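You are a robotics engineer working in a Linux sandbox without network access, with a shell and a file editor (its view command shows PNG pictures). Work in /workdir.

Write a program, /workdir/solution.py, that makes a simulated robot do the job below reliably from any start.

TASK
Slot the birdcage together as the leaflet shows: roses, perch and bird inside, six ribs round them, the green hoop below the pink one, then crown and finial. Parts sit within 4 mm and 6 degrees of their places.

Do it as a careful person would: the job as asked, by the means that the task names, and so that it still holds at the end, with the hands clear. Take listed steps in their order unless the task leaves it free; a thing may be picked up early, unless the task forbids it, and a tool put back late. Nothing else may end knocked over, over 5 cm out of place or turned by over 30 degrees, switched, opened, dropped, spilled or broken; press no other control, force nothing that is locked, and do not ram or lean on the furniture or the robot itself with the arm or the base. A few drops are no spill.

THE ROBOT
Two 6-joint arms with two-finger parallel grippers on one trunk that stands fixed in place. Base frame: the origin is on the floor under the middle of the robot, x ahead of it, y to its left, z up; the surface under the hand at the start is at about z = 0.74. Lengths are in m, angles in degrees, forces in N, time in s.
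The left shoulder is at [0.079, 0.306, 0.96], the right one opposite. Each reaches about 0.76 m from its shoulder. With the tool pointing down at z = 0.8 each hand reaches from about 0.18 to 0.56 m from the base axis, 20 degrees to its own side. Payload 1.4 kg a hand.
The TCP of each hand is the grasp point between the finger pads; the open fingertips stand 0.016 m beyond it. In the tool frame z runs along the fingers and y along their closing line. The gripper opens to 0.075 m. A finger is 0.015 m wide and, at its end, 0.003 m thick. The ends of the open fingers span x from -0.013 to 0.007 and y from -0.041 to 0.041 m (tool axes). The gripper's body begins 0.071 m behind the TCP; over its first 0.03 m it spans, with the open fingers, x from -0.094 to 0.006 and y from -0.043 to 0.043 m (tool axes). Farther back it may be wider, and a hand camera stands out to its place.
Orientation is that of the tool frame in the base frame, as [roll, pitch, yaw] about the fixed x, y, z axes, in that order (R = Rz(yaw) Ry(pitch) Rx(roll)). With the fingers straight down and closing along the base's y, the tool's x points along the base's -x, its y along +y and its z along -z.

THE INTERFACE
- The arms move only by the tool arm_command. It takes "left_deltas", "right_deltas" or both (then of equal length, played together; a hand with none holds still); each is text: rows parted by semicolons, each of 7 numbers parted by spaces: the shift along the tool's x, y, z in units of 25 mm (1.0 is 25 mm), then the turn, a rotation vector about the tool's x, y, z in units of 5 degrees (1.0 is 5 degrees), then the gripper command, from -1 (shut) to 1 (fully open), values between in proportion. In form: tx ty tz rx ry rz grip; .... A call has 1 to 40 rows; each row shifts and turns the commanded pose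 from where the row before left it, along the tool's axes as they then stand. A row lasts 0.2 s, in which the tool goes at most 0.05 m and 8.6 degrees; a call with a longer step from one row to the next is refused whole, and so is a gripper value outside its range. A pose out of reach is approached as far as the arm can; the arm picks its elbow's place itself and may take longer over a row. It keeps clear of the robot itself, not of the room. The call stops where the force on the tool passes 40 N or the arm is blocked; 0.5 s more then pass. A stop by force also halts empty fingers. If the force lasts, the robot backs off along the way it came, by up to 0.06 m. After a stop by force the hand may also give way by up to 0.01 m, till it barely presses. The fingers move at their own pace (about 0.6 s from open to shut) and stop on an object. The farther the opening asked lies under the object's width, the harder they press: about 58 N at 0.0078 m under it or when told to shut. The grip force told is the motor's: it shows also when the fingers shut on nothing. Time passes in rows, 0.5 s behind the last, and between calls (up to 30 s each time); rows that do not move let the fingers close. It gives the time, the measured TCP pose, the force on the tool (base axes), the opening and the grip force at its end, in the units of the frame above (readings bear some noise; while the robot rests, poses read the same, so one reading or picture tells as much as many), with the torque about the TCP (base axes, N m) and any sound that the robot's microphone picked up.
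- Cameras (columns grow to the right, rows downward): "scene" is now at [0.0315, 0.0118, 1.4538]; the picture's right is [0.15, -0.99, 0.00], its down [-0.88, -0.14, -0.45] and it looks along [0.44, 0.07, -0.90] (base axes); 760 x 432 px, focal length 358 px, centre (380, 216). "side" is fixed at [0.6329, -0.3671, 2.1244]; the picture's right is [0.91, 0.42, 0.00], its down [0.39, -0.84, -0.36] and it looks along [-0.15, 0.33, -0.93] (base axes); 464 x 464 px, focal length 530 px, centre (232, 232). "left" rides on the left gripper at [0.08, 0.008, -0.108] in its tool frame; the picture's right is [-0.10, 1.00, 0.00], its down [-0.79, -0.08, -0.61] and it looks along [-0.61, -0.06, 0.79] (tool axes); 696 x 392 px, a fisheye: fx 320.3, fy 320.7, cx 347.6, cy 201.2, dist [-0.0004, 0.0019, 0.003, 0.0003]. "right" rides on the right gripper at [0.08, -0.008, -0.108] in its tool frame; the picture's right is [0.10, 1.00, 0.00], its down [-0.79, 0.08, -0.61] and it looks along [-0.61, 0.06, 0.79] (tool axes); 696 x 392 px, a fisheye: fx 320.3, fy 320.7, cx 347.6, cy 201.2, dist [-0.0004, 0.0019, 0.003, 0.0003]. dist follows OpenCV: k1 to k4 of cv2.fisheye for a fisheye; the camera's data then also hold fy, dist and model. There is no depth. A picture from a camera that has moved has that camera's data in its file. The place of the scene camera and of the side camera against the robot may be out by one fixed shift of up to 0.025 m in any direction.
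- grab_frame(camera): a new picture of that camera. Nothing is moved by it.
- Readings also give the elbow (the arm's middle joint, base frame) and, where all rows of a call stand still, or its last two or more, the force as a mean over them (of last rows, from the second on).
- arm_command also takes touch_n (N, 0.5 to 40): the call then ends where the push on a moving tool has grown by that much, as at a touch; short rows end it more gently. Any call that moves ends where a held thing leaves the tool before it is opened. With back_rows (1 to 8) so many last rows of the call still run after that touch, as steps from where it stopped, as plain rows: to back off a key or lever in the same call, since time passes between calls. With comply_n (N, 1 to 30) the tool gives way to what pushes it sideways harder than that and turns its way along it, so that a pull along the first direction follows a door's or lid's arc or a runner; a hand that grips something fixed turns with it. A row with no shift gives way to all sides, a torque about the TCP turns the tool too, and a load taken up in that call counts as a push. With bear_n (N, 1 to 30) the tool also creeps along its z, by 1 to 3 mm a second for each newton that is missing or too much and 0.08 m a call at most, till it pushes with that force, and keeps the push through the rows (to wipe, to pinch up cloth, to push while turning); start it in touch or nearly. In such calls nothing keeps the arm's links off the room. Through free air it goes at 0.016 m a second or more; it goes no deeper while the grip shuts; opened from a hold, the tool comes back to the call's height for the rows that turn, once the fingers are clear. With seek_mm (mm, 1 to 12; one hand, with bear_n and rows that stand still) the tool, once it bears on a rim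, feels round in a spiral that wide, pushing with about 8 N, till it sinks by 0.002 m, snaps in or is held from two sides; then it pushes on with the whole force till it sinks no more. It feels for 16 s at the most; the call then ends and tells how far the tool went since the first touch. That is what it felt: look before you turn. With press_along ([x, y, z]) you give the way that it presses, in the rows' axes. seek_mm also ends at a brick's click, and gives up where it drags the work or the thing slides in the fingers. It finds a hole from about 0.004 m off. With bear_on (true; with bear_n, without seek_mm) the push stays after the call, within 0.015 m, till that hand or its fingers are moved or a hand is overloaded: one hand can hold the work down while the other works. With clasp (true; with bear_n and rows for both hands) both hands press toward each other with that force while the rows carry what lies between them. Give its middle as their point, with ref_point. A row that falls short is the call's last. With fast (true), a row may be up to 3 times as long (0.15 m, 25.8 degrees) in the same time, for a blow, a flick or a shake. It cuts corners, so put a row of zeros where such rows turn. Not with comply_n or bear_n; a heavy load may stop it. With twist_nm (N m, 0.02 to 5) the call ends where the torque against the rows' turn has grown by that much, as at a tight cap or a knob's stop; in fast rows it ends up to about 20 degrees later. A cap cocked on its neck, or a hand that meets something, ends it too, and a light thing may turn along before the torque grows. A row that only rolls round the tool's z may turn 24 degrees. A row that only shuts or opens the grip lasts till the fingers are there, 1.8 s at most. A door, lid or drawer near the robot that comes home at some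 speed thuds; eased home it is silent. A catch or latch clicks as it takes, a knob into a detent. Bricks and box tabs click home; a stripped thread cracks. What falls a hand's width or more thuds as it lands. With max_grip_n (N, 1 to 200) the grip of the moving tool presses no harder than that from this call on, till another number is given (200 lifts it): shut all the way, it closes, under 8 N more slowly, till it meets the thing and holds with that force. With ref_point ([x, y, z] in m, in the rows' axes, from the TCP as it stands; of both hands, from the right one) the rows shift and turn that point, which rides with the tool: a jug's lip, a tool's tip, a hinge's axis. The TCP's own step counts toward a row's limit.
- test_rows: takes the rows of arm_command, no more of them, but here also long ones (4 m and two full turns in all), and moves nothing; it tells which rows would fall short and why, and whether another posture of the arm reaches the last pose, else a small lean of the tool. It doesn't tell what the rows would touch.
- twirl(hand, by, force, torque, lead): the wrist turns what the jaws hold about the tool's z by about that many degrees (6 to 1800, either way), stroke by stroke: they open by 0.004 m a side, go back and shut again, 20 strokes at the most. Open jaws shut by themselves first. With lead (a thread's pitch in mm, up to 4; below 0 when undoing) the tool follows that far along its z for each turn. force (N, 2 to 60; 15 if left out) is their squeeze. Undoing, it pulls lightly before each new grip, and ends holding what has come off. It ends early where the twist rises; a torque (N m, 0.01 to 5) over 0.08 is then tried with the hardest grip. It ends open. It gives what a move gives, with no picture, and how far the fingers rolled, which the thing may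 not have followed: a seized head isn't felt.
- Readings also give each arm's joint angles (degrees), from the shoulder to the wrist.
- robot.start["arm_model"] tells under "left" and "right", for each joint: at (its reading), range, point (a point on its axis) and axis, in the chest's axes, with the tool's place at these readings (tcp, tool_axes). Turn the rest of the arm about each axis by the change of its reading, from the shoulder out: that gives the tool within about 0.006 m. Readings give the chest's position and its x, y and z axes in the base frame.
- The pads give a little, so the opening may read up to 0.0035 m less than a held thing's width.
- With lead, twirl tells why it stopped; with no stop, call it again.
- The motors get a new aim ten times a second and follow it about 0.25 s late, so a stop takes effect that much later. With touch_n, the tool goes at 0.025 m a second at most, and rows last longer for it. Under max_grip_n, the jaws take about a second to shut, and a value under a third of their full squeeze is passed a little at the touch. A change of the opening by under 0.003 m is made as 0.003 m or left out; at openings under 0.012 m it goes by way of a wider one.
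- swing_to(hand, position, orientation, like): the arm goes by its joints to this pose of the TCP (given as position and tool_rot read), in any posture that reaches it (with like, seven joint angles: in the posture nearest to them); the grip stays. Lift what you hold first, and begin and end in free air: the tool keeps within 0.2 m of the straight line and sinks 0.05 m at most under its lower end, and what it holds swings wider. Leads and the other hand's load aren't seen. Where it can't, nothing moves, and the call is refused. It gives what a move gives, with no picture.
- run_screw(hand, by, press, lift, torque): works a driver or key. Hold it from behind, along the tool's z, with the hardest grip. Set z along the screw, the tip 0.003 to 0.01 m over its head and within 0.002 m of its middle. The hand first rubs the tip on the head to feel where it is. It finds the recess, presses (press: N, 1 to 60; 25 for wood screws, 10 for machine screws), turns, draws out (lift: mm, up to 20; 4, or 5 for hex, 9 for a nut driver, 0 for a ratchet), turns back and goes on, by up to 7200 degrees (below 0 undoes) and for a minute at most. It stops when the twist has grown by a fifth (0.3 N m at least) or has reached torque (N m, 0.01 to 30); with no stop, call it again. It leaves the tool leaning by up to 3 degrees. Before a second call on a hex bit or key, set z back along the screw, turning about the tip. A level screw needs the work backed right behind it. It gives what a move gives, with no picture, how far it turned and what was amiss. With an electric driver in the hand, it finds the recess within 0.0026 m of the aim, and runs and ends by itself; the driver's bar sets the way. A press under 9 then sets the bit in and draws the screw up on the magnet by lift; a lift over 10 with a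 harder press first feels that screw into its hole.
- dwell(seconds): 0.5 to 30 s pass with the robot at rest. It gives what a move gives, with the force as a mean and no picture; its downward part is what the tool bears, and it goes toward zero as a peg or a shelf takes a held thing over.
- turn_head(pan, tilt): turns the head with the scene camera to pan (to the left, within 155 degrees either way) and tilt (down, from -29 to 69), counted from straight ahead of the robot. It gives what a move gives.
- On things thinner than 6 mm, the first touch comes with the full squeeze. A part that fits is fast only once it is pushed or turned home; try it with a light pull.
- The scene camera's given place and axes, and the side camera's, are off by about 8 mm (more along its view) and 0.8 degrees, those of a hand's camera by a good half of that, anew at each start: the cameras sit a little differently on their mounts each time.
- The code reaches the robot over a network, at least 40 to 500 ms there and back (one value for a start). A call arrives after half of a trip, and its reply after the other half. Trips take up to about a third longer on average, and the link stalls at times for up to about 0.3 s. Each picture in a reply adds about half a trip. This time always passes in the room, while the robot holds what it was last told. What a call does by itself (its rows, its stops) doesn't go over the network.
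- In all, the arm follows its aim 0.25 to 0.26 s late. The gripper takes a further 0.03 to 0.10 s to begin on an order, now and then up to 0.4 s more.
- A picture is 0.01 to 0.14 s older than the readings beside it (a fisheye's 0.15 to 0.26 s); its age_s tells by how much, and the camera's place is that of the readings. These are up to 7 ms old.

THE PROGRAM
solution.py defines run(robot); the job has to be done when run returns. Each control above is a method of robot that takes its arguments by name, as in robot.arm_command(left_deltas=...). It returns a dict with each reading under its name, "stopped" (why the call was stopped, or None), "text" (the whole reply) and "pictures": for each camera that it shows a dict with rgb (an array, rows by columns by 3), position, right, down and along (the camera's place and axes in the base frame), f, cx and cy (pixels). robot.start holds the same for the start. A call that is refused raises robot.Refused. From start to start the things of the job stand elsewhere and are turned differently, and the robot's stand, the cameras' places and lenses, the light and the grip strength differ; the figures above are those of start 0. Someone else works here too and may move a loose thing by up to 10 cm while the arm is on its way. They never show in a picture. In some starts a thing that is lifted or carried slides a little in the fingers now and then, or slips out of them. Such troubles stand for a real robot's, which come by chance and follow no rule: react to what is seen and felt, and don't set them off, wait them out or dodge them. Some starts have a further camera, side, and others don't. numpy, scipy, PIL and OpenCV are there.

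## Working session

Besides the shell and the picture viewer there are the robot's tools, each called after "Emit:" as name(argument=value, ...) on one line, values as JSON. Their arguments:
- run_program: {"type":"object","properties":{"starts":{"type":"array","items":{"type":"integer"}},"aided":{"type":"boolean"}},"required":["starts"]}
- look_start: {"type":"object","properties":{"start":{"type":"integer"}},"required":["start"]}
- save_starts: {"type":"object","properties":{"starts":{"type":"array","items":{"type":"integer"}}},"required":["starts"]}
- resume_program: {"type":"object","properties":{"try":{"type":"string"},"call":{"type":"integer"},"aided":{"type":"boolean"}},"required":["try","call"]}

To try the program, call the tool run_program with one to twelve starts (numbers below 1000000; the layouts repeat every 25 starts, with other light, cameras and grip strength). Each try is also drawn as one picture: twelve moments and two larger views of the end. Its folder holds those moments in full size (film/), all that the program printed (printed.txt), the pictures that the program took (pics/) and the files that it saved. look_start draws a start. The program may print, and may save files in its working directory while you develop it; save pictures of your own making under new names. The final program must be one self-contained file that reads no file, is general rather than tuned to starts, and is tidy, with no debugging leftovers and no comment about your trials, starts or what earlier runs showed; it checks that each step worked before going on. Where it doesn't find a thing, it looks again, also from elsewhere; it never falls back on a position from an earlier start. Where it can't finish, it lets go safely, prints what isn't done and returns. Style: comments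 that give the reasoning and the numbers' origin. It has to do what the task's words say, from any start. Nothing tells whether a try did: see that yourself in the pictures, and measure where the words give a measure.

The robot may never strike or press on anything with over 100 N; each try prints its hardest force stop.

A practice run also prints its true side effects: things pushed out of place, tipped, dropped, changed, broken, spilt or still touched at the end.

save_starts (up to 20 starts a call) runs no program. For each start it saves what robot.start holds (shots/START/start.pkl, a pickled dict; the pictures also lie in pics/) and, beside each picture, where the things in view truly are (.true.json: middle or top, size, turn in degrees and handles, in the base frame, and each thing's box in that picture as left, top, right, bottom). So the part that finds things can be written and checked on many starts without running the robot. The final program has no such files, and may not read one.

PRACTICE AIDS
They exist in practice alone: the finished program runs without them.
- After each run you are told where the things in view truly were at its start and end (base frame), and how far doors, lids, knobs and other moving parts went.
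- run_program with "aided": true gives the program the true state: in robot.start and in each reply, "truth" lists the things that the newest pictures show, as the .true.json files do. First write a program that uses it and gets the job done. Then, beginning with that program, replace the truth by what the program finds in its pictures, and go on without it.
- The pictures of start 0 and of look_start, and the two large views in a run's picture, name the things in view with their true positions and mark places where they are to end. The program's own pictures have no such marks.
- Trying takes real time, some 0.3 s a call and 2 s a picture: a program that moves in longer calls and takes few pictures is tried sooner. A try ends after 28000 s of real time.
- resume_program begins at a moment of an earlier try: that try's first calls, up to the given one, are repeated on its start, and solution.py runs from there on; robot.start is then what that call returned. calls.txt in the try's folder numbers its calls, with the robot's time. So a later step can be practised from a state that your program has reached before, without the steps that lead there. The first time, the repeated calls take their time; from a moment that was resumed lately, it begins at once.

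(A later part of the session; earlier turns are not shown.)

Emit:
run_program(starts=[68,70,34,37,26,50,71,56])

```text
start 68: the program ran to its end; ended at 1129 s after 615 calls; force stops 0; side effects: none; picture: runs/019_start68/film.png
truly, at the start (base frame, m): small pink rose middle [0.318, 0.238, 0.762], turned -180.0 degrees; small pink rose middle [0.333, 0.187, 0.762], turned 119.0 degrees; small pink rose middle [0.264, -0.185, 0.756], turned 9.0 degrees; gilt perch middle [0.292, 0.004, 0.755], turned 6.0 degrees; blue wooden bird middle [0.341, -0.306, 0.757], turned 5.0 degrees; white cage rib middle [0.486, 0.345, 0.839], turned -180.0 degrees; white cage rib middle [0.486, 0.299, 0.839], turned -180.0 degrees; white cage rib middle [0.486, 0.253, 0.839], turned -180.0 degrees; white cage rib middle [0.486, 0.207, 0.839], turned -180.0 degrees; white cage rib middle [0.486, 0.161, 0.839], turned -180.0 degrees; white cage rib middle [0.486, 0.115, 0.839], turned -180.0 degrees; green hoop middle [0.495, -0.217, 0.757], turned -90.0 degrees; pink hoop middle [0.495, -0.396, 0.757], turned -90.0 degrees; gilt crown middle [0.265, -0.282, 0.756], turned -82.0 degrees; white finial middle [0.271, 0.074, 0.766], turned 40.0 degrees; teal craft board middle [0.45, -0.03, 0.753], turned -90.0 degrees
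truly, at the end (base frame, m): small pink rose middle [0.5, -0.004, 0.778], turned 166.0 degrees; small pink rose middle [0.5, -0.055, 0.778], turned 60.0 degrees; small pink rose middle [0.457, -0.03, 0.778], turned 69.0 degrees; gilt perch middle [0.486, -0.03, 0.79], turned 125.0 degrees; blue wooden bird middle [0.486, -0.03, 0.834], turned -70.0 degrees; white cage rib middle [0.486, 0.012, 0.844], turned 89.0 degrees; white cage rib middle [0.449, -0.009, 0.844], turned 149.0 degrees; white cage rib middle [0.45, -0.051, 0.844], turned -149.0 degrees; white cage rib middle [0.486, -0.071, 0.844], turned -90.0 degrees; white cage rib middle [0.521, -0.051, 0.844], turned -29.0 degrees; white cage rib middle [0.521, -0.009, 0.844], turned 31.0 degrees; green hoop middle [0.486, -0.03, 0.809], turned -90.0 degrees; pink hoop middle [0.486, -0.03, 0.862], turned -90.0 degrees; gilt crown middle [0.485, -0.031, 0.936], turned 104.0 degrees; white finial middle [0.485, -0.031, 0.959], turned -5.0 degrees
Trying again, as the left hand met something on its way in to the perch
Trying again, as the rib doesn't go into its place
Trying again, as the fingers have no room at the crown
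The birdcage is together.

start 70: the program ran to its end; ended at 1524 s after 709 calls; force stops 0; side effects: none; picture: runs/019_start70/film.png
truly, at the start (base frame, m): small pink rose middle [0.214, -0.015, 0.756], turned -58.0 degrees; small pink rose middle [0.203, 0.058, 0.756], turned 92.0 degrees; small pink rose middle [0.212, -0.171, 0.756], turned -3.0 degrees; gilt perch middle [0.23, 0.192, 0.755], turned -7.0 degrees; blue wooden bird middle [0.27, -0.14, 0.771], turned -70.0 degrees; white cage rib middle [0.437, 0.295, 0.839], turned 180.0 degrees; white cage rib middle [0.437, 0.249, 0.839], turned 180.0 degrees; white cage rib middle [0.437, 0.203, 0.839], turned 180.0 degrees; white cage rib middle [0.437, 0.157, 0.839], turned 180.0 degrees; white cage rib middle [0.437, 0.111, 0.839], turned 180.0 degrees; white cage rib middle [0.437, 0.065, 0.839], turned 180.0 degrees; green hoop middle [0.445, -0.267, 0.757], turned -90.0 degrees; pink hoop middle [0.445, -0.446, 0.757], turned -90.0 degrees; gilt crown middle [0.232, -0.273, 0.756], turned 28.0 degrees; white finial middle [0.213, -0.349, 0.76], turned 142.0 degrees; birdcage floor middle [0.435, -0.08, 0.758], turned -90.0 degrees
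truly, at the end (base frame, m): small pink rose middle [0.45, -0.055, 0.778], turned -117.0 degrees; small pink rose middle [0.451, -0.105, 0.778], turned -135.0 degrees; small pink rose middle [0.407, -0.08, 0.778], turned 102.0 degrees; gilt perch middle [0.436, -0.081, 0.79], turned 73.0 degrees; blue wooden bird middle [0.435, -0.081, 0.834], turned -71.0 degrees; white cage rib middle [0.468, -0.061, 0.844], turned 30.0 degrees; white cage rib middle [0.469, -0.099, 0.844], turned -30.0 degrees; white cage rib middle [0.436, -0.039, 0.844], turned 90.0 degrees; white cage rib middle [0.4, -0.06, 0.844], turned 150.0 degrees; white cage rib middle [0.403, -0.099, 0.844], turned -150.0 degrees; white cage rib middle [0.436, -0.118, 0.844], turned -90.0 degrees; green hoop middle [0.435, -0.079, 0.81], turned -90.0 degrees; pink hoop middle [0.436, -0.081, 0.86], turned -90.0 degrees; gilt crown middle [0.346, 0.028, 0.756], turned 178.0 degrees; white finial middle [0.439, 0.021, 0.754], turned 10.0 degrees; birdcage floor middle [0.436, -0.08, 0.758], turned -90.0 degrees
Trying again, as the finial doesn't come to stand over its place
Trying again, as the finial is not to be seen in its place
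The crown is out of its place again.
Trying again, as the crown sits 8 mm and 8 degrees off its place
The pink hoop is out of its place again.
Trying again, as the pink hoop sits 8 mm and 6 degrees off its place
Not in place: crown, finial

start 34: the program ran to its end; ended at 964 s after 536 calls; force stops 0; side effects: none; picture: runs/019_start34/film.png
truly, at the start (base frame, m): small pink rose middle [0.226, -0.058, 0.762], turned 90.0 degrees; small pink rose middle [0.207, 0.13, 0.756], turned 26.0 degrees; small pink rose middle [0.214, -0.215, 0.756], turned -173.0 degrees; gilt perch middle [0.216, -0.263, 0.752], turned 98.0 degrees; blue wooden bird middle [0.321, 0.088, 0.757], turned 34.0 degrees; white cage rib middle [0.437, 0.295, 0.839], turned 180.0 degrees; white cage rib middle [0.437, 0.249, 0.839], turned 180.0 degrees; white cage rib middle [0.437, 0.203, 0.839], turned 180.0 degrees; white cage rib middle [0.437, 0.157, 0.839], turned 180.0 degrees; white cage rib middle [0.437, 0.111, 0.839], turned 180.0 degrees; white cage rib middle [0.437, 0.065, 0.839], turned 180.0 degrees; green hoop middle [0.445, -0.267, 0.757], turned -90.0 degrees; pink hoop middle [0.445, -0.446, 0.757], turned -90.0 degrees; gilt crown middle [0.278, -0.369, 0.756], turned 53.0 degrees; white finial middle [0.207, -0.3, 0.76], turned 20.0 degrees; birdcage floor middle [0.435, -0.08, 0.758], turned -90.0 degrees
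truly, at the end (base frame, m): small pink rose middle [0.45, -0.055, 0.778], turned 180.0 degrees; small pink rose middle [0.406, -0.081, 0.778], turned -139.0 degrees; small pink rose middle [0.45, -0.105, 0.778], turned -52.0 degrees; gilt perch middle [0.435, -0.08, 0.79], turned 137.0 degrees; blue wooden bird middle [0.435, -0.08, 0.834], turned -70.0 degrees; white cage rib middle [0.472, -0.061, 0.844], turned 30.0 degrees; white cage rib middle [0.434, -0.039, 0.844], turned 90.0 degrees; white cage rib middle [0.399, -0.059, 0.844], turned 150.0 degrees; white cage rib middle [0.399, -0.101, 0.844], turned -150.0 degrees; white cage rib middle [0.436, -0.122, 0.844], turned -90.0 degrees; white cage rib middle [0.471, -0.101, 0.844], turned -30.0 degrees; green hoop middle [0.436, -0.08, 0.809], turned -91.0 degrees; pink hoop middle [0.436, -0.08, 0.862], turned -90.0 degrees; gilt crown middle [0.435, -0.079, 0.936], turned 172.0 degrees; white finial middle [0.435, -0.079, 0.959], turned 164.0 degrees; birdcage floor middle [0.435, -0.08, 0.758], turned -90.0 degrees
The birdcage is together.

start 37: the program ran to its end; ended at 943 s after 503 calls; force stops 0; side effects: none; picture: runs/019_start37/film.png
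truly, at the start (base frame, m): small pink rose middle [0.349, 0.069, 0.762], turned -106.0 degrees; small pink rose middle [0.274, 0.139, 0.762], turned 143.0 degrees; small pink rose middle [0.227, 0.105, 0.755], turned -115.0 degrees; gilt perch middle [0.292, 0.082, 0.755], turned -107.0 degrees; blue wooden bird middle [0.29, -0.432, 0.757], turned 43.0 degrees; white cage rib middle [0.437, 0.245, 0.839], turned 180.0 degrees; white cage rib middle [0.437, 0.199, 0.839], turned 180.0 degrees; white cage rib middle [0.437, 0.153, 0.839], turned 180.0 degrees; white cage rib middle [0.437, 0.107, 0.839], turned 180.0 degrees; white cage rib middle [0.437, 0.061, 0.839], turned 180.0 degrees; white cage rib middle [0.437, 0.015, 0.839], turned 180.0 degrees; green hoop middle [0.445, -0.317, 0.757], turned -90.0 degrees; pink hoop middle [0.445, -0.496, 0.757], turned -90.0 degrees; gilt crown middle [0.292, -0.309, 0.756], turned -132.0 degrees; white finial middle [0.214, -0.215, 0.76], turned -157.0 degrees; birdcage floor middle [0.435, -0.13, 0.758], turned -90.0 degrees
truly, at the end (base frame, m): small pink rose middle [0.45, -0.156, 0.778], turned 157.0 degrees; small pink rose middle [0.45, -0.105, 0.778], turned 129.0 degrees; small pink rose middle [0.406, -0.13, 0.778], turned 166.0 degrees; gilt perch middle [0.436, -0.13, 0.79], turned -130.0 degrees; blue wooden bird middle [0.436, -0.13, 0.834], turned -70.0 degrees; white cage rib middle [0.435, -0.088, 0.844], turned 89.0 degrees; white cage rib middle [0.4, -0.109, 0.844], turned 150.0 degrees; white cage rib middle [0.4, -0.151, 0.844], turned -149.0 degrees; white cage rib middle [0.435, -0.171, 0.844], turned -90.0 degrees; white cage rib middle [0.471, -0.151, 0.844], turned -30.0 degrees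; white cage rib middle [0.471, -0.109, 0.844], turned 30.0 degrees; green hoop middle [0.436, -0.13, 0.809], turned -91.0 degrees; pink hoop middle [0.436, -0.13, 0.862], turned -90.0 degrees; gilt crown middle [0.436, -0.13, 0.936], turned -174.0 degrees; white finial middle [0.436, -0.13, 0.959], turned 142.0 degrees; birdcage floor middle [0.435, -0.13, 0.758], turned -90.0 degrees
Trying again, as the perch doesn't go into its place
The birdcage is together.

start 26: the program ran to its end; ended at 904 s after 482 calls; force stops 0; side effects: none; picture: runs/019_start26/film.png
truly, at the start (base frame, m): small pink rose middle [0.348, 0.15, 0.762], turned 143.0 degrees; small pink rose middle [0.25, -0.008, 0.756], turned -30.0 degrees; small pink rose middle [0.255, 0.076, 0.749], turned -118.0 degrees; gilt perch middle [0.29, -0.045, 0.755], turned 0.0 degrees; blue wooden bird middle [0.313, -0.27, 0.757], turned 52.0 degrees; white cage rib middle [0.486, 0.295, 0.839], turned -180.0 degrees; white cage rib middle [0.486, 0.249, 0.839], turned -180.0 degrees; white cage rib middle [0.486, 0.203, 0.839], turned -180.0 degrees; white cage rib middle [0.486, 0.157, 0.839], turned -180.0 degrees; white cage rib middle [0.486, 0.111, 0.839], turned -180.0 degrees; white cage rib middle [0.486, 0.065, 0.839], turned -180.0 degrees; green hoop middle [0.495, -0.267, 0.757], turned -90.0 degrees; pink hoop middle [0.495, -0.446, 0.757], turned -90.0 degrees; gilt crown middle [0.29, -0.33, 0.756], turned -159.0 degrees; white finial middle [0.282, -0.098, 0.766], turned -122.0 degrees; teal craft board middle [0.45, -0.08, 0.753], turned -90.0 degrees
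truly, at the end (base frame, m): small pink rose middle [0.501, -0.054, 0.778], turned 129.0 degrees; small pink rose middle [0.5, -0.105, 0.778], turned -179.0 degrees; small pink rose middle [0.457, -0.079, 0.778], turned 90.0 degrees; gilt perch middle [0.486, -0.079, 0.79], turned 124.0 degrees; blue wooden bird middle [0.485, -0.08, 0.834], turned -70.0 degrees; white cage rib middle [0.522, -0.058, 0.844], turned 30.0 degrees; white cage rib middle [0.486, -0.038, 0.844], turned 90.0 degrees; white cage rib middle [0.45, -0.059, 0.844], turned 150.0 degrees; white cage rib middle [0.449, -0.099, 0.844], turned -150.0 degrees; white cage rib middle [0.486, -0.121, 0.844], turned -90.0 degrees; white cage rib middle [0.522, -0.1, 0.844], turned -30.0 degrees; green hoop middle [0.487, -0.079, 0.809], turned -90.0 degrees; pink hoop middle [0.486, -0.079, 0.862], turned -90.0 degrees; gilt crown middle [0.486, -0.08, 0.936], turned 167.0 degrees; white finial middle [0.486, -0.081, 0.959], turned -153.0 degrees; birdcage floor middle [0.486, -0.079, 0.758], turned -90.0 degrees
The birdcage is together.

start 50: the program ran to its end; ended at 1133 s after 574 calls; force stops 0; side effects: none; picture: runs/019_start50/film.png
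truly, at the start (base frame, m): small pink rose middle [0.307, 0.44, 0.762], turned -162.0 degrees; small pink rose middle [0.27, 0.39, 0.762], turned -127.0 degrees; small pink rose middle [0.215, 0.01, 0.756], turned 21.0 degrees; gilt perch middle [0.324, 0.262, 0.754], turned 129.0 degrees; blue wooden bird middle [0.298, -0.102, 0.757], turned -2.0 degrees; white cage rib middle [0.437, 0.445, 0.839], turned 180.0 degrees; white cage rib middle [0.437, 0.399, 0.839], turned 180.0 degrees; white cage rib middle [0.437, 0.353, 0.839], turned 180.0 degrees; white cage rib middle [0.437, 0.307, 0.839], turned 180.0 degrees; white cage rib middle [0.437, 0.261, 0.839], turned 180.0 degrees; white cage rib middle [0.437, 0.215, 0.839], turned 180.0 degrees; green hoop middle [0.445, -0.117, 0.757], turned -90.0 degrees; pink hoop middle [0.445, -0.296, 0.757], turned -90.0 degrees; gilt crown middle [0.234, -0.194, 0.756], turned -17.0 degrees; white finial middle [0.202, -0.137, 0.76], turned 63.0 degrees; teal craft board middle [0.4, 0.07, 0.753], turned -90.0 degrees
truly, at the end (base frame, m): small pink rose middle [0.45, 0.094, 0.778], turned 107.0 degrees; small pink rose middle [0.45, 0.044, 0.778], turned -60.0 degrees; small pink rose middle [0.406, 0.069, 0.778], turned 80.0 degrees; gilt perch middle [0.435, 0.069, 0.79], turned 121.0 degrees; blue wooden bird middle [0.435, 0.069, 0.834], turned -70.0 degrees; white cage rib middle [0.471, 0.049, 0.844], turned -29.0 degrees; white cage rib middle [0.436, 0.028, 0.844], turned -90.0 degrees; white cage rib middle [0.399, 0.049, 0.844], turned -150.0 degrees; white cage rib middle [0.435, 0.111, 0.844], turned 90.0 degrees; white cage rib middle [0.399, 0.089, 0.844], turned 150.0 degrees; white cage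 rib middle [0.471, 0.091, 0.844], turned 30.0 degrees; green hoop middle [0.436, 0.068, 0.809], turned -90.0 degrees; pink hoop middle [0.436, 0.069, 0.862], turned -89.0 degrees; gilt crown middle [0.435, 0.07, 0.936], turned 46.0 degrees; white finial middle [0.435, 0.07, 0.959], turned 124.0 degrees; teal craft board middle [0.4, 0.07, 0.753], turned -90.0 degrees
Trying again, as the rose is no longer where it was
Trying again, as the rose is no longer where it was
The birdcage is together.

start 71: the program ran to its end; ended at 1015 s after 557 calls; force stops 0; side effects: none; picture: runs/019_start71/film.png
truly, at the start (base frame, m): small pink rose middle [0.288, 0.306, 0.762], turned -160.0 degrees; small pink rose middle [0.265, 0.208, 0.762], turned 71.0 degrees; small pink rose middle [0.326, 0.101, 0.762], turned -65.0 degrees; gilt perch middle [0.242, 0.138, 0.754], turned -180.0 degrees; blue wooden bird middle [0.204, -0.107, 0.749], turned 3.0 degrees; white cage rib middle [0.437, 0.345, 0.839], turned 180.0 degrees; white cage rib middle [0.437, 0.299, 0.839], turned 180.0 degrees; white cage rib middle [0.437, 0.253, 0.839], turned 180.0 degrees; white cage rib middle [0.437, 0.207, 0.839], turned 180.0 degrees; white cage rib middle [0.437, 0.161, 0.839], turned 180.0 degrees; white cage rib middle [0.437, 0.115, 0.839], turned 180.0 degrees; green hoop middle [0.445, -0.217, 0.757], turned -90.0 degrees; pink hoop middle [0.445, -0.396, 0.757], turned -90.0 degrees; gilt crown middle [0.287, -0.265, 0.756], turned 78.0 degrees; white finial middle [0.289, -0.35, 0.766], turned 156.0 degrees; teal craft board middle [0.4, -0.03, 0.753], turned -90.0 degrees
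truly, at the end (base frame, m): small pink rose middle [0.406, -0.03, 0.778], turned -115.0 degrees; small pink rose middle [0.45, -0.055, 0.778], turned 86.0 degrees; small pink rose middle [0.45, -0.005, 0.778], turned -20.0 degrees; gilt perch middle [0.435, -0.03, 0.79], turned 124.0 degrees; blue wooden bird middle [0.435, -0.03, 0.834], turned -70.0 degrees; white cage rib middle [0.399, -0.051, 0.844], turned -150.0 degrees; white cage rib middle [0.435, 0.012, 0.844], turned 90.0 degrees; white cage rib middle [0.399, -0.009, 0.844], turned 150.0 degrees; white cage rib middle [0.435, -0.071, 0.844], turned -90.0 degrees; white cage rib middle [0.471, -0.051, 0.844], turned -30.0 degrees; white cage rib middle [0.471, -0.009, 0.844], turned 30.0 degrees; green hoop middle [0.436, -0.031, 0.809], turned -90.0 degrees; pink hoop middle [0.436, -0.03, 0.862], turned -90.0 degrees; gilt crown middle [0.435, -0.029, 0.936], turned 76.0 degrees; white finial middle [0.436, -0.029, 0.959], turned -68.0 degrees
The birdcage is together.

start 56: the program ran to its end; ended at 978 s after 487 calls; force stops 0; side effects: none; picture: runs/019_start56/film.png
truly, at the start (base frame, m): small pink rose middle [0.203, 0.039, 0.756], turned 146.0 degrees; small pink rose middle [0.231, -0.023, 0.762], turned 1.0 degrees; small pink rose middle [0.355, 0.105, 0.762], turned 163.0 degrees; gilt perch middle [0.278, -0.349, 0.755], turned 101.0 degrees; blue wooden bird middle [0.211, -0.13, 0.752], turned 153.0 degrees; white cage rib middle [0.437, 0.345, 0.839], turned 180.0 degrees; white cage rib middle [0.437, 0.299, 0.839], turned 180.0 degrees; white cage rib middle [0.437, 0.253, 0.839], turned 180.0 degrees; white cage rib middle [0.437,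 0.207, 0.839], turned 180.0 degrees; white cage rib middle [0.437, 0.161, 0.839], turned 180.0 degrees; white cage rib middle [0.437, 0.115, 0.839], turned 180.0 degrees; green hoop middle [0.445, -0.217, 0.757], turned -90.0 degrees; pink hoop middle [0.445, -0.396, 0.757], turned -90.0 degrees; gilt crown middle [0.215, -0.273, 0.756], turned -57.0 degrees; white finial middle [0.243, -0.179, 0.766], turned -22.0 degrees; birdcage floor middle [0.435, -0.03, 0.758], turned -90.0 degrees
truly, at the end (base frame, m): small pink rose middle [0.406, -0.03, 0.778], turned -79.0 degrees; small pink rose middle [0.45, -0.055, 0.778], turned -59.0 degrees; small pink rose middle [0.45, -0.005, 0.778], turned 164.0 degrees; gilt perch middle [0.435, -0.03, 0.79], turned 126.0 degrees; blue wooden bird middle [0.435, -0.03, 0.834], turned -70.0 degrees; white cage rib middle [0.399, -0.051, 0.844], turned -150.0 degrees; white cage rib middle [0.435, 0.011, 0.844], turned 89.0 degrees; white cage rib middle [0.399, -0.009, 0.844], turned 150.0 degrees; white cage rib middle [0.435, -0.071, 0.844], turned -90.0 degrees; white cage rib middle [0.471, -0.051, 0.844], turned -30.0 degrees; white cage rib middle [0.471, -0.009, 0.844], turned 30.0 degrees; green hoop middle [0.436, -0.031, 0.809], turned -90.0 degrees; pink hoop middle [0.436, -0.031, 0.862], turned -90.0 degrees; gilt crown middle [0.436, -0.031, 0.936], turned 79.0 degrees; white finial middle [0.436, -0.031, 0.959], turned 52.0 degrees; birdcage floor middle [0.435, -0.03, 0.758], turned -90.0 degrees
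The birdcage is together.
```

```bash
cd /workdir; grep -nE "FILL|PRINT|CAGE|BOARD|SHORT|LEANT|RRT|NOMAT" runs/019_start70/log.txt | cut -c1-150 | head -90; cat tools/lg.sh
```

```text
9:  114 FILL 0 rose t=11
48:  300 FILL 1 rose t=80
86:  458 FILL 2 rose t=134
125:  657 FILL 3 perch t=183
187: 1077 FILL 4 bird t=277
242: 1323 FILL 5 rib t=334
256: 1390    RRT 4 62 deg
317: 1938 FILL 6 rib t=440
331: 2036    RRT 4 80 deg
369: 2347    RRT 4 106 deg
395: 2559 FILL 7 rib t=552
399: 2579    RRT 3 46 deg
433: 2878 FILL 8 rib t=607
473: 3201 FILL 9 rib t=665
516: 3489 FILL 10 rib t=722
566: 3769 FILL 11 green hoop t=779
615: 4219 FILL 12 pink hoop t=845
663: 4504 FILL 13 crown t=907
704: 4785 FILL 14 finial t=964
782: 5395    CAGE MOVED [-3.4  1.9  0. ] tilt 0.0 yaw 0.6
821: 5909    CAGE MOVED [0.5 0.1 0. ] tilt 0.0 yaw -0.1
851: 6191 PRINT Trying again, as the finial doesn't come to stand over its place
954: 7200 PRINT Trying again, as the finial is not to be seen in its place
983: 7333 PRINT The crown is out of its place again.
984: 7333 FILL 13 crown t=1294
1029: 7781 PRINT Trying again, as the crown sits 8 mm and 8 degrees off its place
1050: 7823 PRINT The pink hoop is out of its place again.
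1051: 7823 FILL 12 pink hoop t=1377
1060: 7895 PRINT Trying again, as the pink hoop sits 8 mm and 6 degrees off its place
1129: 8413 FILL 13 crown t=1482
1154: 8574 PRINT Not in place: crown, finial
#!/bin/bash
# lg.sh RUN START from_call to_call : log between two call numbers
awk -v a=$3 -v b=$4 '{ if (match($0,/#[0-9]+ /)) n=substr($0,RSTART+1,RLENGTH-2)+0; if (n>=a && n<=b) print substr($0,7,'${5:-150}') }' /workdir/runs/$(printf %03d $1)_start$2/log.txt | sed 's/  */ /g'
```

View /workdir/runs/019_start70/film.png

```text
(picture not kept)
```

```bash
cd /workdir && sed -n 663,990p runs/019_start70/log.txt | cut -c7-170 | sed 's/  */ /g'
```

```text
FILL 13 crown t=907
 fetch [state 424] t=907
 pick crown at [-203.2 -192.8 0. ] tilt 0.0 yaw 0.0: r w55 @[2, 0, 12] 20/180/r3 open 73 c2.5
 #425 arm r 10 F [ 0. 0. -1.] w 73.6/0N 
 #426 shot 181 r [ 1.8 -0.4 -1.2 -0.1 -0.2 -0.2] 
 =sight True [-202.6 -192.7 0. ] tilt 0.0 yaw 0.0
 #427 arm r 8 {'touch_n': 10} F [-0. -0. 1.] w 73.6/0N 
 #428 arm r 1 {'max_grip_n': 7} F [-0. 1. 0.] w 54.3/7N 
 #429 arm r 1 {'max_grip_n': 200} F [ 1. -0. 0.] w 53.6/56N 
 #430 arm r 4 F [-0. 0. -0.] w 53.6/56N 
 #431 shot 182 r [-0. 0.5 0. -0. 0. 0.1] 
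 =measure sup 0.91 dP [ 0.8 0.3 0.6 -2.4 0.9 -0.8] [-204.2 -192.4 29.1] tilt 2.7 yaw 0.1
 pass_on [state 431] t=924
 insert r w55 @[3, 0, 13] 19/-22/r3 open 73 c4.2
 #432 arm l 22 F [1. 0. 2.] w 22.1/0N 
 #433 arm r 27 F [-2. -0. -0.] w 53.6/56N 
 #434 arm l 13 F [ 2. -1. 1.] w 22.1/0N 
 =watch True 48/-75/r-7 [ 66. 119. 280.]
 #435 shot 183 r [-0.4 0.8 0.4 -0. 0.1 0.1] 
 #436 shot 184 l [-0.9 0.1 -0.7 -0.1 0.1 -0.4] 
 =measure sup 0.93 dP [ 0.1 -0.3 -0.2 2.5 0.2 0.8] tip [0.2 0.7] h 24.0 lean [ 2.4 -1.3]
 #437 arm r 4 {'touch_n': 15.0} F [-2. -1. -1.] w 53.6/56N 
 #438 shot 185 r [ 0.6 -0.7 0.2 0. -0. -0.2] 
 #439 shot 186 l [ 0.8 0.5 0.5 0. -0.1 0.2] 
 =measure sup 0.92 dP [-0.6 0.1 0.7 -0.3 -2.6 -0. ] tip [-0. -0.7] h 12.5 lean [1.3 2.3]
 push 12.47
 #440 arm r 14 F [-0. -3. -1.] w 53.6/56N 
 #441 arm r 3 F [1. 1. 4.] w 53.6/55N 
 #442 shot 187 r [ 0.2 0.5 0.2 -0.1 -0.1 0.1] 
 #443 shot 188 l [ 0.1 0.3 0.1 0. -0. 0. ] 
 =measure sup 0.85 dP [-0.1 -0. 0.2 -0.6 -0.3 0.3] tip [ 3.3 -1. ] h -0.4 lean [0.6 1.9]
 #444 arm r 3 F [3. 1. 2.] w 53.6/55N 
 #445 shot 189 r [ 0.2 -0.5 -0. -0. 0. -0.1] 
 #446 shot 190 l [ 0. 0.2 0. 0. -0. 0. ] 
 =measure sup 0.90 dP [ 0.1 -0.1 -0.2 0.6 0.3 0.2] tip [0.9 0.5] h -0.4 lean [0.8 1.1]
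 #447 arm r 1 {'max_grip_n': 200} F [ 0. -1. -1.] w 72.7/0N 
 #448 arm r 4 F [-0. -1. -0.] w 72.7/0N 
 #449 shot 191 r [-0. -0.3 -0.6 -0. 0.1 0. ] 
 #450 shot 192 l [ 0.1 0.1 0.1 0. -0. 0. ] 
 =refit crown sup 0.97 n 237 off [ 0.7 0.4 179.3] tilt 0.8 yaw 149.5
 =verify crown off [1.2 0.8]
FILL 14 finial t=964
 fetch [state 450] t=964
 pick finial at [-221.1 -270. 2. ] tilt 0.0 yaw 0.0: r w16 @[-2, 0, 16] 30/180/r5 open 34 c1.2
 #451 arm l 14 F [2. 0. 1.] w 22.1/0N 
 #452 arm r 28 F [-0. -0. -1.] w 33.6/0N 
 #453 shot 193 r [ 0.4 0.7 -0.2 0.2 -0. 0.2] 
 =sight True [-221.8 -268.6 2. ] tilt 0.0 yaw 0.0
 #454 arm r 8 {'touch_n': 10} F [-0. -0. 1.] w 33.6/0N 
 #455 arm r 1 F [ 1. 1. -1.] w 33.6/0N 
 #456 arm r 1 {'max_grip_n': 7} F [-1. -0. -0.] w 15.4/5N 
 #457 arm r 1 {'max_grip_n': 200} F [-0. 1. -0.] w 14.5/52N 
 #458 arm r 4 F [ 1. 0. -1.] w 14.5/53N 
 #459 shot 194 r [-0.2 0.3 -0.1 0. 0. -0.1] 
 =measure sup 0.84 dP [-1.4 -0.2 -0.9 -0.1 -0.2 0.2] [-220.6 -267.9 31.8] tilt 0.2 yaw -0.3
 pass_on [state 459] t=988
 insert r w16 @[-4, 0, 16] 30/-30/r5 open 34 c4.1
 #460 arm r 28 F [ 0. 0. -0.] w 14.5/53N 
 #461 arm l 13 F [-3. 2. -3.] w 22.1/0N 
 =watch True 47/-74/r-7 [ 63. 120. 295.]
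 #462 shot 195 r [-0. -0.1 -0.2 -0.1 0. -0. ] 
 #463 shot 196 l [ 0.3 0.7 0.2 0. -0. 0.1] 
 =measure sup 0.76 dP [ 0.8 0.1 -0.1 0.2 1.9 0.1] tip [-1.6 0.9] h 19.2 lean [-0.5 -1.5]
 =refit crown sup 0.94 n 198 off [ 0.7 0.4 -0.9] 1.10
 #464 arm r 2 {'touch_n': 15.0} F [-0. 0. 1.] w 14.5/52N 
 #465 arm r 1 F [-1. -2. -0.] w 14.5/53N 
 #466 shot 197 r [-0.2 0.5 0.1 0. 0. 0.1] 
 #467 shot 198 l [ 0.1 0.3 0. -0. 0. 0. ] 
 =measure sup 0.76 dP [ 0.2 0.1 -0.5 -0.2 -0.6 0.1] tip [-0.1 0.3] h 11.0 lean [-0. 0.5]
 =refit crown sup 0.95 n 198 off [ 0.7 0.2 -1.1] 1.00
 push 11.20
 #468 arm r 14 F [2. 0. 2.] w 14.5/52N 
 #469 arm r 2 F [-2. -1. 2.] w 14.5/53N 
 #470 shot 199 r [ 0.2 -1.2 0.3 -0.1 -0. -0.1] 
 #471 shot 200 l [ 0.1 0.1 -0.1 -0. 0. 0. ] 
 =measure sup 0.76 dP [ 0.8 -0.1 0.2 0.3 2.2 0.3] tip [ 4. -1.5] h 2.1 lean [-1. -2.8]
 =refit crown sup 0.93 n 192 off [ 2.6 -0.9 -1.2] 1.10
 #472 arm r 2 {'touch_n': 20} F [-2. -2. 1.] w 14.5/53N 
 #473 shot 201 r [-0.2 0.8 0.3 0. -0. 0.1] 
 #474 shot 202 l [ 0.1 0.1 -0. -0. 0. 0. ] 
 =measure sup 0.81 dP [ 1.1 -0.1 -1.2 0.1 0.6 0.2] tip [2.5 0.1] h 3.8 lean [-0.2 -1.8]
 =refit crown sup 0.93 n 194 off [ 2.5 -0.3 -1.3] 0.90
 #475 arm r 1 {'touch_n': 20} F [-2. -1. 3.] w 14.5/52N 
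 #476 shot 203 r [ 0.1 0.1 0.1 -0. -0.1 0. ] 
 #477 shot 204 l [ 0. 0. -0.1 -0. 0. 0. ] 
 =measure sup 0.86 dP [ 1. -0.1 -0.6 -0.2 1.6 0.1] tip [ 4.3 -1.6] h 5.0 lean [-1.2 -3.1]
 =refit crown sup 0.92 n 194 off [ 3.8 -1.3 -1.4] 1.30
 #478 arm r 3 F [ 1. 2. -1.] w 14.5/52N 
 #479 shot 205 r [-0.3 -0.1 -0.7 -0. 0.1 -0. ] 
 #480 shot 206 l [ 0. 0.1 -0. -0. 0. 0. ] 
 =measure sup 0.89 dP [ 0.5 0.1 -0.6 -0.2 0.4 0. ] tip [ 2.9 -1.7] h 9.6 lean [-1.5 -3.2]
 =refit crown sup 0.93 n 199 off [ 3.3 -1.4 -1.2] 1.00
 #481 arm r 4 {'touch_n': 15.0} F [-2. -2. -1.] w 14.5/53N 
 #482 arm r 1 F [ 1. 1. -0.] w 14.5/53N 
 #483 shot 207 r [ 0. -0.1 -0.3 -0. 0. -0.1] 
 #484 shot 208 l [ 0. 0. -0. -0. 0. 0.] 
 =measure sup 0.87 dP [ 0.1 0.1 -0.2 -0.1 -0.3 -0.2] tip [-0.3 0.2] h 9.6 lean [0. 0.4]
 =refit crown sup 0.94 n 202 off [ 0.7 0.1 -1.1] 0.90
 #485 arm r 1 {'touch_n': 15.0} F [-0. -1. -0.] w 14.5/52N 
 #486 arm r 1 F [ 1. 1. -1.] w 14.5/52N 
 #487 arm r 1 F [-0. -0. -0.] w 14.5/53N 
 #488 shot 209 r [-0.1 0.2 0.1 -0. 0. 0. ] 
 #489 shot 210 l [ 0.1 0.1 -0. 0. -0. 0. ] 
 =measure sup 0.87 dP [ 0.1 0.1 -0. -0.2 0.1 -0.2] tip [-0.4 -0.1] h 10.7 lean [-0.1 0.1]
 =refit crown sup 0.93 n 206 off [-2.1 1.4 -1.1] 1.00
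 #490 arm r 1 {'touch_n': 15.0} F [ 1. 1. -0.] w 14.5/53N 
 #491 shot 211 r [ 0.1 -0.2 -0.1 0. 0. -0. ] 
 #492 shot 212 l [ 0. 0. -0. 0. -0. 0.] 
 =measure sup 0.85 dP [ 0.1 -0.1 -0.1 -0. -0. -0.1] tip [ 0.5 -0.1] h 11.5 lean [-0. 0.]
 =refit crown sup 0.94 n 206 off [-3.7 2.6 -0.9] 1.20
 #493 arm r 1 {'touch_n': 15.0} F [ 0. 0. -1.] w 14.5/52N 
 #494 shot 213 r [ 0.2 0. 0.2 0. -0. 0. ] 
 #495 shot 214 l [ 0. 0.1 -0. 0. -0. 0. ] 
 =measure sup 0.88 dP [ 0.1 0. -0.2 -0.1 -0.1 -0. ] tip [0.1 0.3] h 11.1 lean [-0. 0.2]
 =refit crown sup 0.92 n 205 off [-5.9 4.5 -0.8] 1.60
 #496 arm r 1 {'touch_n': 15.0} F [2. 2. 0.] w 14.5/53N 
 #497 shot 215 r [-0.2 0.4 -0.2 0. 0. 0.1] 
 #498 shot 216 l [ 0. 0.1 0. 0. -0. 0. ] 
 =measure sup 0.87 dP [-0. 0.1 0. 0. 0.1 -0.1] tip [0.1 0.2] h 10.9 lean [-0.2 -0.3]
 CAGE MOVED [-3.4 1.9 0. ] tilt 0.0 yaw 0.6
 =refit crown sup 0.91 n 205 off [-8.5 6.1 -0.7] 2.20
 #499 arm r 1 {'touch_n': 15.0} F [2. 1. 1.] w 14.5/52N 
 #500 shot 217 r [ 0.1 -0.3 -0. -0. -0. -0. ] 
 #501 shot 218 l [ 0. 0. 0. 0. -0. 0.] 
 =measure sup 0.87 dP [ 0.1 -0. 0.2 0.1 0.6 -0. ] tip [ 0.6 -0.4] h 10.2 lean [-0.4 -0.9]
 =refit crown sup 0.92 n 206 off [-10.5 7.4 -0.6] 2.20
 #502 arm r 1 {'touch_n': 15.0} F [-0. 0. -0.] w 14.5/53N 
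 #503 arm r 1 F [-1. -1. -0.] w 14.5/52N 
 #504 arm r 1 F [-1. -1. -1.] w 14.5/52N 
 #505 shot 219 r [ 0.1 -0.2 0.4 0. -0.1 -0. ] 
 #507 shot 221 l NOT LOCATED 
 =measure sup 0.97 dP [-0.5 0.1 -0.3 -0.1 -1.6 -0.3] tip [ 0.3 -0.4] h 12.2 lean [0.5 1.2]
 =refit crown sup 0.97 n 126 off [-8. 5.6 -0.8] 2.60
 push 12.35
 #508 arm r 15 F [1. 1. 4.] w 14.5/52N 
 #509 arm r 2 F [1. 1. 5.] w 14.5/52N 
 #510 arm r 8 F [-1. -1. 5.] w 14.5/53N 
 #511 arm r 4 F [-0. -1. -1.] w 14.5/52N 
 #512 shot 222 r [-0.4 0.3 -0.2 0. 0.1 0.1] 
 #513 shot 223 l [ 0. 0.1 -0. 0. -0. 0. ] 
 =measure sup 0.92 dP [ 0.4 -0.1 0.1 -0.1 1. 0.2] tip [ 2.5 -0. ] h 9.6 lean [-0.5 -1.4]
 =refit crown sup 0.93 n 205 off [-7.3 6.4 -1.2] 1.60
 #514 arm r 1 {'touch_n': 15.0} F [-1. -1. 0.] w 14.5/52N 
 #515 arm r 1 F [-0. 1. 1.] w 14.5/53N 
 #516 arm r 1 F [2. 2. 0.] w 14.5/52N 
 #517 shot 224 r [ 0.3 -0.3 -0.1 -0. -0. -0.1] 
 #518 shot 225 l [ 0. 0. -0. -0. 0. 0.] 
 =measure sup 0.88 dP [0.1 0. 0.2 0.1 0.5 0.1] tip [ 0.5 -1.7] h 9.3 lean [-0.1 -0.5]
 =refit crown sup 0.92 n 206 off [-7.6 4.9 -1.1] 0.90
 push 9.20
 #519 arm r 13 F [1. 1. 3.] w 14.5/53N 
 #520 arm r 20 F [2. 1. 5.] w 14.5/53N 
 #521 arm r 2 F [-0. 1. 5.] w 14.5/52N 
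 #522 arm r 8 F [-1. -1. 4.] w 14.5/52N 
 #523 arm r 3 F [ 0. -0. -2.] w 14.5/52N 
 #524 shot 226 r [-0. -0.1 -0.3 -0. 0. -0. ] 
 #525 shot 227 l [ 0. 0. 0. 0. -0. -0.] 
 =measure sup 0.90 dP [-0.2 -0.1 0.2 0. -0.4 0.1] tip [ 7.8 -2.2] h 7.4 lean [-0.3 -2.3]
 CAGE MOVED [0.5 0.1 0. ] tilt 0.0 yaw -0.1
 =refit crown sup 0.95 n 202 off [-2.5 3.9 -1.5] 0.70
 #526 arm r 1 F [2. 2. 0.] w 14.5/52N 
 #527 shot 228 r [ 0.2 0. 0.1 0. -0. 0. ] 
 #528 shot 229 l [ 0. -0. 0. 0. -0. 0.] 
 =measure sup 0.86 dP [ 0.2 0. -0.4 -0.1 -0.3 -0.1] tip [ 3.1 -0.8] h 11.7 lean [-0.2 -2.1]
 =refit crown sup 0.93 n 204 off [-1.7 4.4 -1.6] 1.20
 #529 arm r 2 {'touch_n': 15.0} F [-2. -3. -1.] w 14.5/53N 
 #530 arm r 1 F [1. 1. 1.] w 14.5/53N 
 #531 arm r 1 F [-1. -0. -1.] w 14.5/53N 
 #532 shot 230 r [-0.1 0.1 0. 0. -0. 0. ] 
 #533 shot 231 l [ 0. 0. -0. 0. -0. 0.] 
 =measure sup 0.88 dP [-0.2 0.1 0.4 0. 0.3 -0.1] tip [-0.1 1.2] h 10.1 lean [-0.2 -0.1]
 =refit crown sup 0.95 n 205 off [-2.9 5.9 -1.9] 3.70
 #534 arm r 1 {'touch_n': 15.0} F [ 0. -1. -0.] w 14.5/52N 
 #535 shot 232 r [-0. 0.1 0.3 0. -0. 0. ] 
 #536 shot 233 l [ 0. 0. 0. 0. -0. -0.] 
 =measure sup 0.90 dP [ 0.4 -0.1 0. 0.2 1.2 0. ] tip [1.2 0.6] h 11.4 lean [-0.5 -1.3]
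 =refit crown sup 0.93 n 202 off [-3.7 6.7 -1.9] 4.80
 #537 arm r 1 {'touch_n': 15.0} F [-1. -1. -1.] w 14.5/53N 
 #538 shot 234 r [ 0.1 -0. 0.1 -0. -0. -0. ] 
 #539 shot 235 l [-0. 0. 0. 0. -0. 0.] 
 =measure sup 0.89 dP [-0.2 0. 1. 0.7 1.9 0.1] tip [0.9 1.3] h 9.5 lean [ 0. -2.]
 =refit crown sup 0.88 n 212 off [-2.6 4.5 -2.5] 7.30
 push 10.17
 #540 arm r 14 F [2. 3. 4.] w 14.5/53N 
 #541 arm r 20 F [2. 1. 3.] w 14.5/52N 
 #542 arm r 2 F [1. 2. 5.] w 14.5/52N 
 #543 arm r 8 F [-2. -1. 3.] w 14.5/52N 
 #544 arm r 5 F [-2. -1. -1.] w 14.5/53N 
PRINT Trying again, as the finial doesn't come to stand over its place
 pass_on [state 544] t=1131
 #545 shot 236 r [-0.2 0.2 -0. -0. 0. -0. ] 
 =measure sup 1.00 dP [-0.4 0.1 -0.2 -0.3 -1.2 -0.4] tip [4.4 1. ] h 18.3 lean [-0.2 -1.9]
 insert r w16 @[-3, 0, 12] 22/104/r4 open 34 c5.8
 #546 arm l 13 F [2. 1. 0.] w 22.1/0N 
 #547 arm r 38 F [ 0. 1. -1.] w 14.5/53N 
 #548 arm l 12 F [-2. 1. -2.] w 22.1/0N 
 =watch True 48/-75/r-7 [-40. 117. 302.]
 #549 shot 237 r [ 1. -1. -1.1 -0.1 0.2 0. ] 
 #550 shot 238 l [-0.2 -0. 1.9 -0.2 -0.4 -0.3] 
 =measure sup 0.63 dP [-2.1 0. 2.9 0.2 0.1 0.1] tip [ 0.9 -2.2] h 12.4 lean [-0.4 0.4]
 =refit crown sup 0.90 n 213 off [-1.6 5.7 -3.7] 9.50
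 #551 arm r 2 {'touch_n': 15.0} F [2. 1. 2.] w 14.5/51N 
 #552 arm r 1 F [2. 1. 1.] w 14.5/52N 
 #553 arm r 1 F [-2. -1. -0.] w 14.5/52N 
 #554 shot 239 r [ 0.4 -0.2 0.4 -0. -0. -0. ] 
 #555 shot 240 l [-0.2 0.6 -0.1 0. 0.1 0.1] 
 =measure sup 0.61 dP [-0.1 0.6 0.1 -1.6 -0.2 -0.8] tip [1.9 0.6] h 12.0 lean [ 0.4 -1.7]
 =refit crown sup 0.93 n 202 off [-1.6 5.9 -4.4] 13.00
 #556 arm r 2 {'touch_n': 15.0} F [-3. -1. -1.] w 14.5/52N 
 #557 arm r 1 F [-4. -0. -1.] w 14.5/52N 
 #558 arm r 1 F [-0. 1. 0.] w 14.5/52N 
 #559 shot 241 r [-0.1 0.3 -0. 0. 0. 0. ] 
 #560 shot 242 l [-0.1 0.3 -0. 0. 0. 0. ] 
 =measure sup 0.61 dP [-0.8 0.1 0.7 -0.3 -1. -0.1] tip [-0. 0.3] h 9.4 lean [-0.5 -0.4]
 =refit crown sup 0.96 n 194 off [-1.2 5.3 -5. ] 15.30
 push 10.09
 #561 arm r 14 F [2. 1. 4.] w 14.5/52N 
 #562 arm r 20 F [2. 0. 1.] w 14.5/52N 
 #563 arm r 2 F [3. 1. 5.] w 14.5/53N 
 #564 shot 243 r [ 0. 0.1 0.2 0.1 -0. 0. ] 
 #565 shot 244 l [-0. 0.1 -0.1 -0. 0. 0. ] 
 =measure sup 0.59 dP [ 0.2 -0.3 0.3 1.2 1.3 0.5] tip [0. 2.5] h 1.4 lean [1.6 1.3]
 =refit crown sup 0.95 n 195 off [-1.9 7. -4.7] 14.50
 #566 arm r 8 F [-1. 0. 0.] w 14.5/53N 
 #567 shot 245 r [ 0. 0.2 0.2 0.1 -0. 0. ] 
 #568 shot 246 l [ 0.1 0.2 -0.1 0. -0. 0. ] 
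 =measure sup 0.80 dP [ 0. -0.1 0.1 0.3 0.3 -0. ] tip [ 2.9 -9.7] h 1.0 lean [2.1 1.5]
 =refit crown sup 0.21 n 208 off [-0.7 4.5 -4.5] 14.70
 #569 arm r 3 F [-2. -0. -1.] w 14.5/52N 
 #570 shot 247 r [ 0.3 -0.7 -0.4 -0.1 -0. -0. ] 
 #571 shot 248 l [ 0. 0.1 0. 0. -0. 0. ] 
 =measure sup 0.66 dP [ 0.2 0.3 -0.5 -0.7 0. -0.3] tip [ 4.2 -9.7] h 11.3 lean [2.3 0.9]
 =refit crown sup 0.28 n 207 off [ 0.2 3.4 -4.3] 14.70
 #572 arm r 4 {'touch_n': 15.0} F [ 2. 0. -0.] w 14.5/53N 
 #573 arm r 1 F [ 1. 1. -0.] w 14.5/52N 
 #574 arm r 1 F [ 2. 1. -0.] w 14.5/52N 
 #575 shot 249 r [-0.2 -0. -0.5 -0. 0.1 -0. ] 
 #576 shot 250 l [ 0. 0.1 0. -0. -0. 0. ] 
 =measure sup 0.63 dP [-0.4 0.2 -0.1 -0.9 -1.9 -0.3] tip [ 0.8 -1. ] h 10.6 lean [-1.4 -1.3]
 =refit crown sup 0.93 n 183 off [-0.4 1.8 -4.3] 11.30
 #577 arm r 2 {'touch_n': 15.0} F [1. 1. 1.] w 14.5/52N 
 #578 arm r 1 F [2. 0. 1.] w 14.5/52N 
 #579 shot 251 r [ 0.2 -0.4 0.1 -0. 0. -0.1] 
 #580 shot 252 l [ 0. 0. -0. -0. 0. 0.] 
 =measure sup 0.66 dP [ 0.8 -0.2 -0.3 0.5 1.5 0. ] tip [-0.1 -0.1] h 11.5 lean [1. 0.6]
 =refit crown sup 0.98 n 196 off [-0.5 2.5 -4.1] 9.30
 push 11.16
 #581 arm r 14 F [ 2. -0. 5.] w 14.5/52N 
 #582 arm r 20 F [2. 0. 4.] w 14.5/52N 
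 #583 arm r 2 F [-1. -0. -1.] w 14.5/53N 
 #584 shot 253 r [-0.1 0.6 0. 0.1 -0. 0.1] 
 #585 shot 254 l [ 0. 0. -0. -0. 0. 0.] 
 =measure sup 0.66 dP [-0.4 0.2 0.4 -0.5 -0.2 -0.3] tip [0.9 3.2] h 11.0 lean [3. 0.5]
 =refit crown sup 0.86 n 194 off [ 1. 6.2 -4.7] 10.80
 push 11.64
 #586 arm r 14 F [2. 0. 4.] w 14.5/52N 
 #587 arm r 20 F [ 3. -0. 3.] w 14.5/52N 
 #588 arm r 2 F [-0. 0. -1.] w 14.5/52N 
 #589 shot 255 r [-0. 0.1 -0.3 -0. 0. 0. ] 
 #590 shot 256 l [ 0. -0. -0. -0. 0. -0.] 
 =measure sup 0.65 dP [-0.3 0. 0.1 -0.1 -0.9 -0. ] tip [-2.1 1.5] h 10.9 lean [3.7 0.6]
 =refit crown sup 0.85 n 186 off [ 0.9 5.3 -5.5] 10.90
 #591 arm r 4 {'touch_n': 15.0} F [-2. -1. 0.] w 14.5/53N 
 #592 arm r 1 F [-1. -0. -1.] w 14.5/52N 
 #593 shot 257 r [ 0. 0.1 0.2 0.1 0. -0. ] 
 #594 shot 258 l [0. 0. 0. 0. 0. 0.] 
 =measure sup 0.62 dP [ 0.2 0.1 -0. -0.3 1. -0. ] tip [1.2 1.4] h 11.1 lean [ 1.2 -0.2]
 =refit crown sup 0.91 n 189 off [ 1.1 5.3 -6.4] 13.20
 push 12.15
 #595 arm r 15 F [ 2. -0. 6.] w 14.5/52N 
 #596 arm r 20 F [2. 1. 2.] w 14.5/52N 
 #597 arm r 2 F [ 1. -0. 4.] w 14.5/52N 
 #598 shot 259 r [ 0.1 -0.2 0.6 0.1 -0. -0. ] 
 #599 shot 260 l [0.1 0.2 0. 0. 0. 0. ] 
 =measure sup 0.62 dP [-0.2 -0.3 0.1 1.1 -0.4 0.4] tip [-1.2 1.3] h 1.7 lean [1.4 1.3]
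 =refit crown sup 0.95 n 190 off [-0.7 4.3 -6.4] 14.00
 #600 arm r 2 {'touch_n': 20} F [3. 1. 5.] w 14.5/52N 
 #601 shot 261 r [ 0.2 -0.1 -0.1 -0. -0. 0. ] 
 #602 shot 262 l [ 0. 0. -0. -0. 0. 0.] 
 =measure sup 0.61 dP [-0.2 -0. -0.1 0.6 -0.8 0.1] tip [-1. 2.3] h 1.4 lean [0.2 0.8]
 =refit crown sup 0.91 n 189 off [-2.2 4.5 -6.5] 14.80
 #603 arm r 8 F [-1. 2. 4.] w 14.5/52N 
 #604 shot 263 r [-0.2 0.7 0.3 0.1 0. -0. ] 
 #605 shot 264 l [ 0. 0. -0. -0. 0. 0.] 
 =measure sup 0.66 dP [-0. -0.2 0.1 0.6 0.2 0.1] tip [ 2.5 -6.9] h 2.1 lean [0.8 1.4]
 =refit crown sup 0.56 n 189 off [ 0.1 -1.7 -5.9] 13.10
 #606 arm r 1 {'max_grip_n': 200} F [-2. -0. -1.] w 33.6/0N 
 #607 arm r 4 F [-3. -0. -2.] w 33.6/0N 
 #608 shot 265 r [ 0.4 -0.6 -0.2 -0.1 -0. -0.1] 
 #609 shot 266 l [ 0. -0. -0. -0. 0. 0.] 
 =refit finial sup 0.12 n 100 off [ 0.4 3.3 193.9] tilt 2.1 yaw -74.4
PRINT Trying again, as the finial is not to be seen in its place
 search finial
 #610 arm l 12 F [1. 0. 1.] w 22.1/0N 
 #611 arm r 11 F [ 3. -1. 0.] w 33.6/0N 
 #612 shot 267 l [ 3.3 -3.6 2.3 -0.2 -0.6 -0.5] 
 #613 shot 268 r [-3. -0. 3.3 -0.3 -0.6 -0.2] 
 #614 shot 269 s 
 =search lost []
 audit [state 614] t=1270
 #615 arm l 18 F [-3. 4. -2.] w 22.1/0N 
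 =watch True 12/-90/r-2 [-88. 3. 178.]
 #616 shot 270 l [-0.2 -0.5 -0.9 0.4 -0.4 0.3] 
 #617 arm r 14 F [-3. -1. -2.] w 33.6/0N 
 =watch True 35/60/r-6 [ 41. -119. 193.]
 #618 shot 271 r [ 0.4 -0.3 -0.3 -0. -0.2 0.2] 
 =refit rose sup 0.67 n 46 off [0.1 0.1 0.4] 0.60
 =refit rose sup 0.77 n 36 off [ 0.6 -0.6 -0.9] 0.40
 =refit rose sup 0.52 n 57 off [ 0.7 1. -0.3] 0.80
 =refit perch sup 0.61 n 36 off [ 0.6 -0.1 -1.7] 1.00
 =refit bird sup 0.85 n 158 off [ 1.4 -0.9 -1.8] 2.00
 =refit rib sup 0.53 n 119 off [-0.2 0.2 -0.9] 3.50
 =refit rib sup 0.62 n 133 off [0.3 0.4 0.8] 2.40
 =refit rib sup 0.76 n 165 off [1.3 1.1 0.8] 3.30
 =refit rib sup 0.68 n 167 off [1.2 0.6 1.6] 3.30
 =refit rib sup 0.55 n 110 off [1.6 1.2 0.4] 3.20
 =refit rib sup 0.65 n 127 off [ 0.3 -0.8 1.1] 2.30
 =refit green hoop sup 0.75 n 362 off [0.3 1. 1.3] 1.00
 =refit pink hoop sup 0.25 n 479 off [ 0.3 0.6 -0.5] 10.30
 =refit crown sup 0.88 n 262 off [-0.4 5.8 -4.2] 13.40
PRINT The crown is out of its place again.
FILL 13 crown t=1294
 fetch [state 618] t=1294
 pick crown at [ -0.4 5.8 176. ] tilt 13.4 yaw 151.1: r w55 @[-3, 0, 8] 17/88/r-3 open 73 c2.9
 #619 arm l 17 F [1. 1. 0.] w 22.1/0N 
 #620 arm r 8 F [-1. -0. -1.] w 72.7/0N 
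 #621 shot 272 r [-0.1 -0.2 -0.1 -0.1 0.1 0.1] 
 =sight True [ -0.8 4.9 176.6] tilt 12.4 yaw 94.4
```

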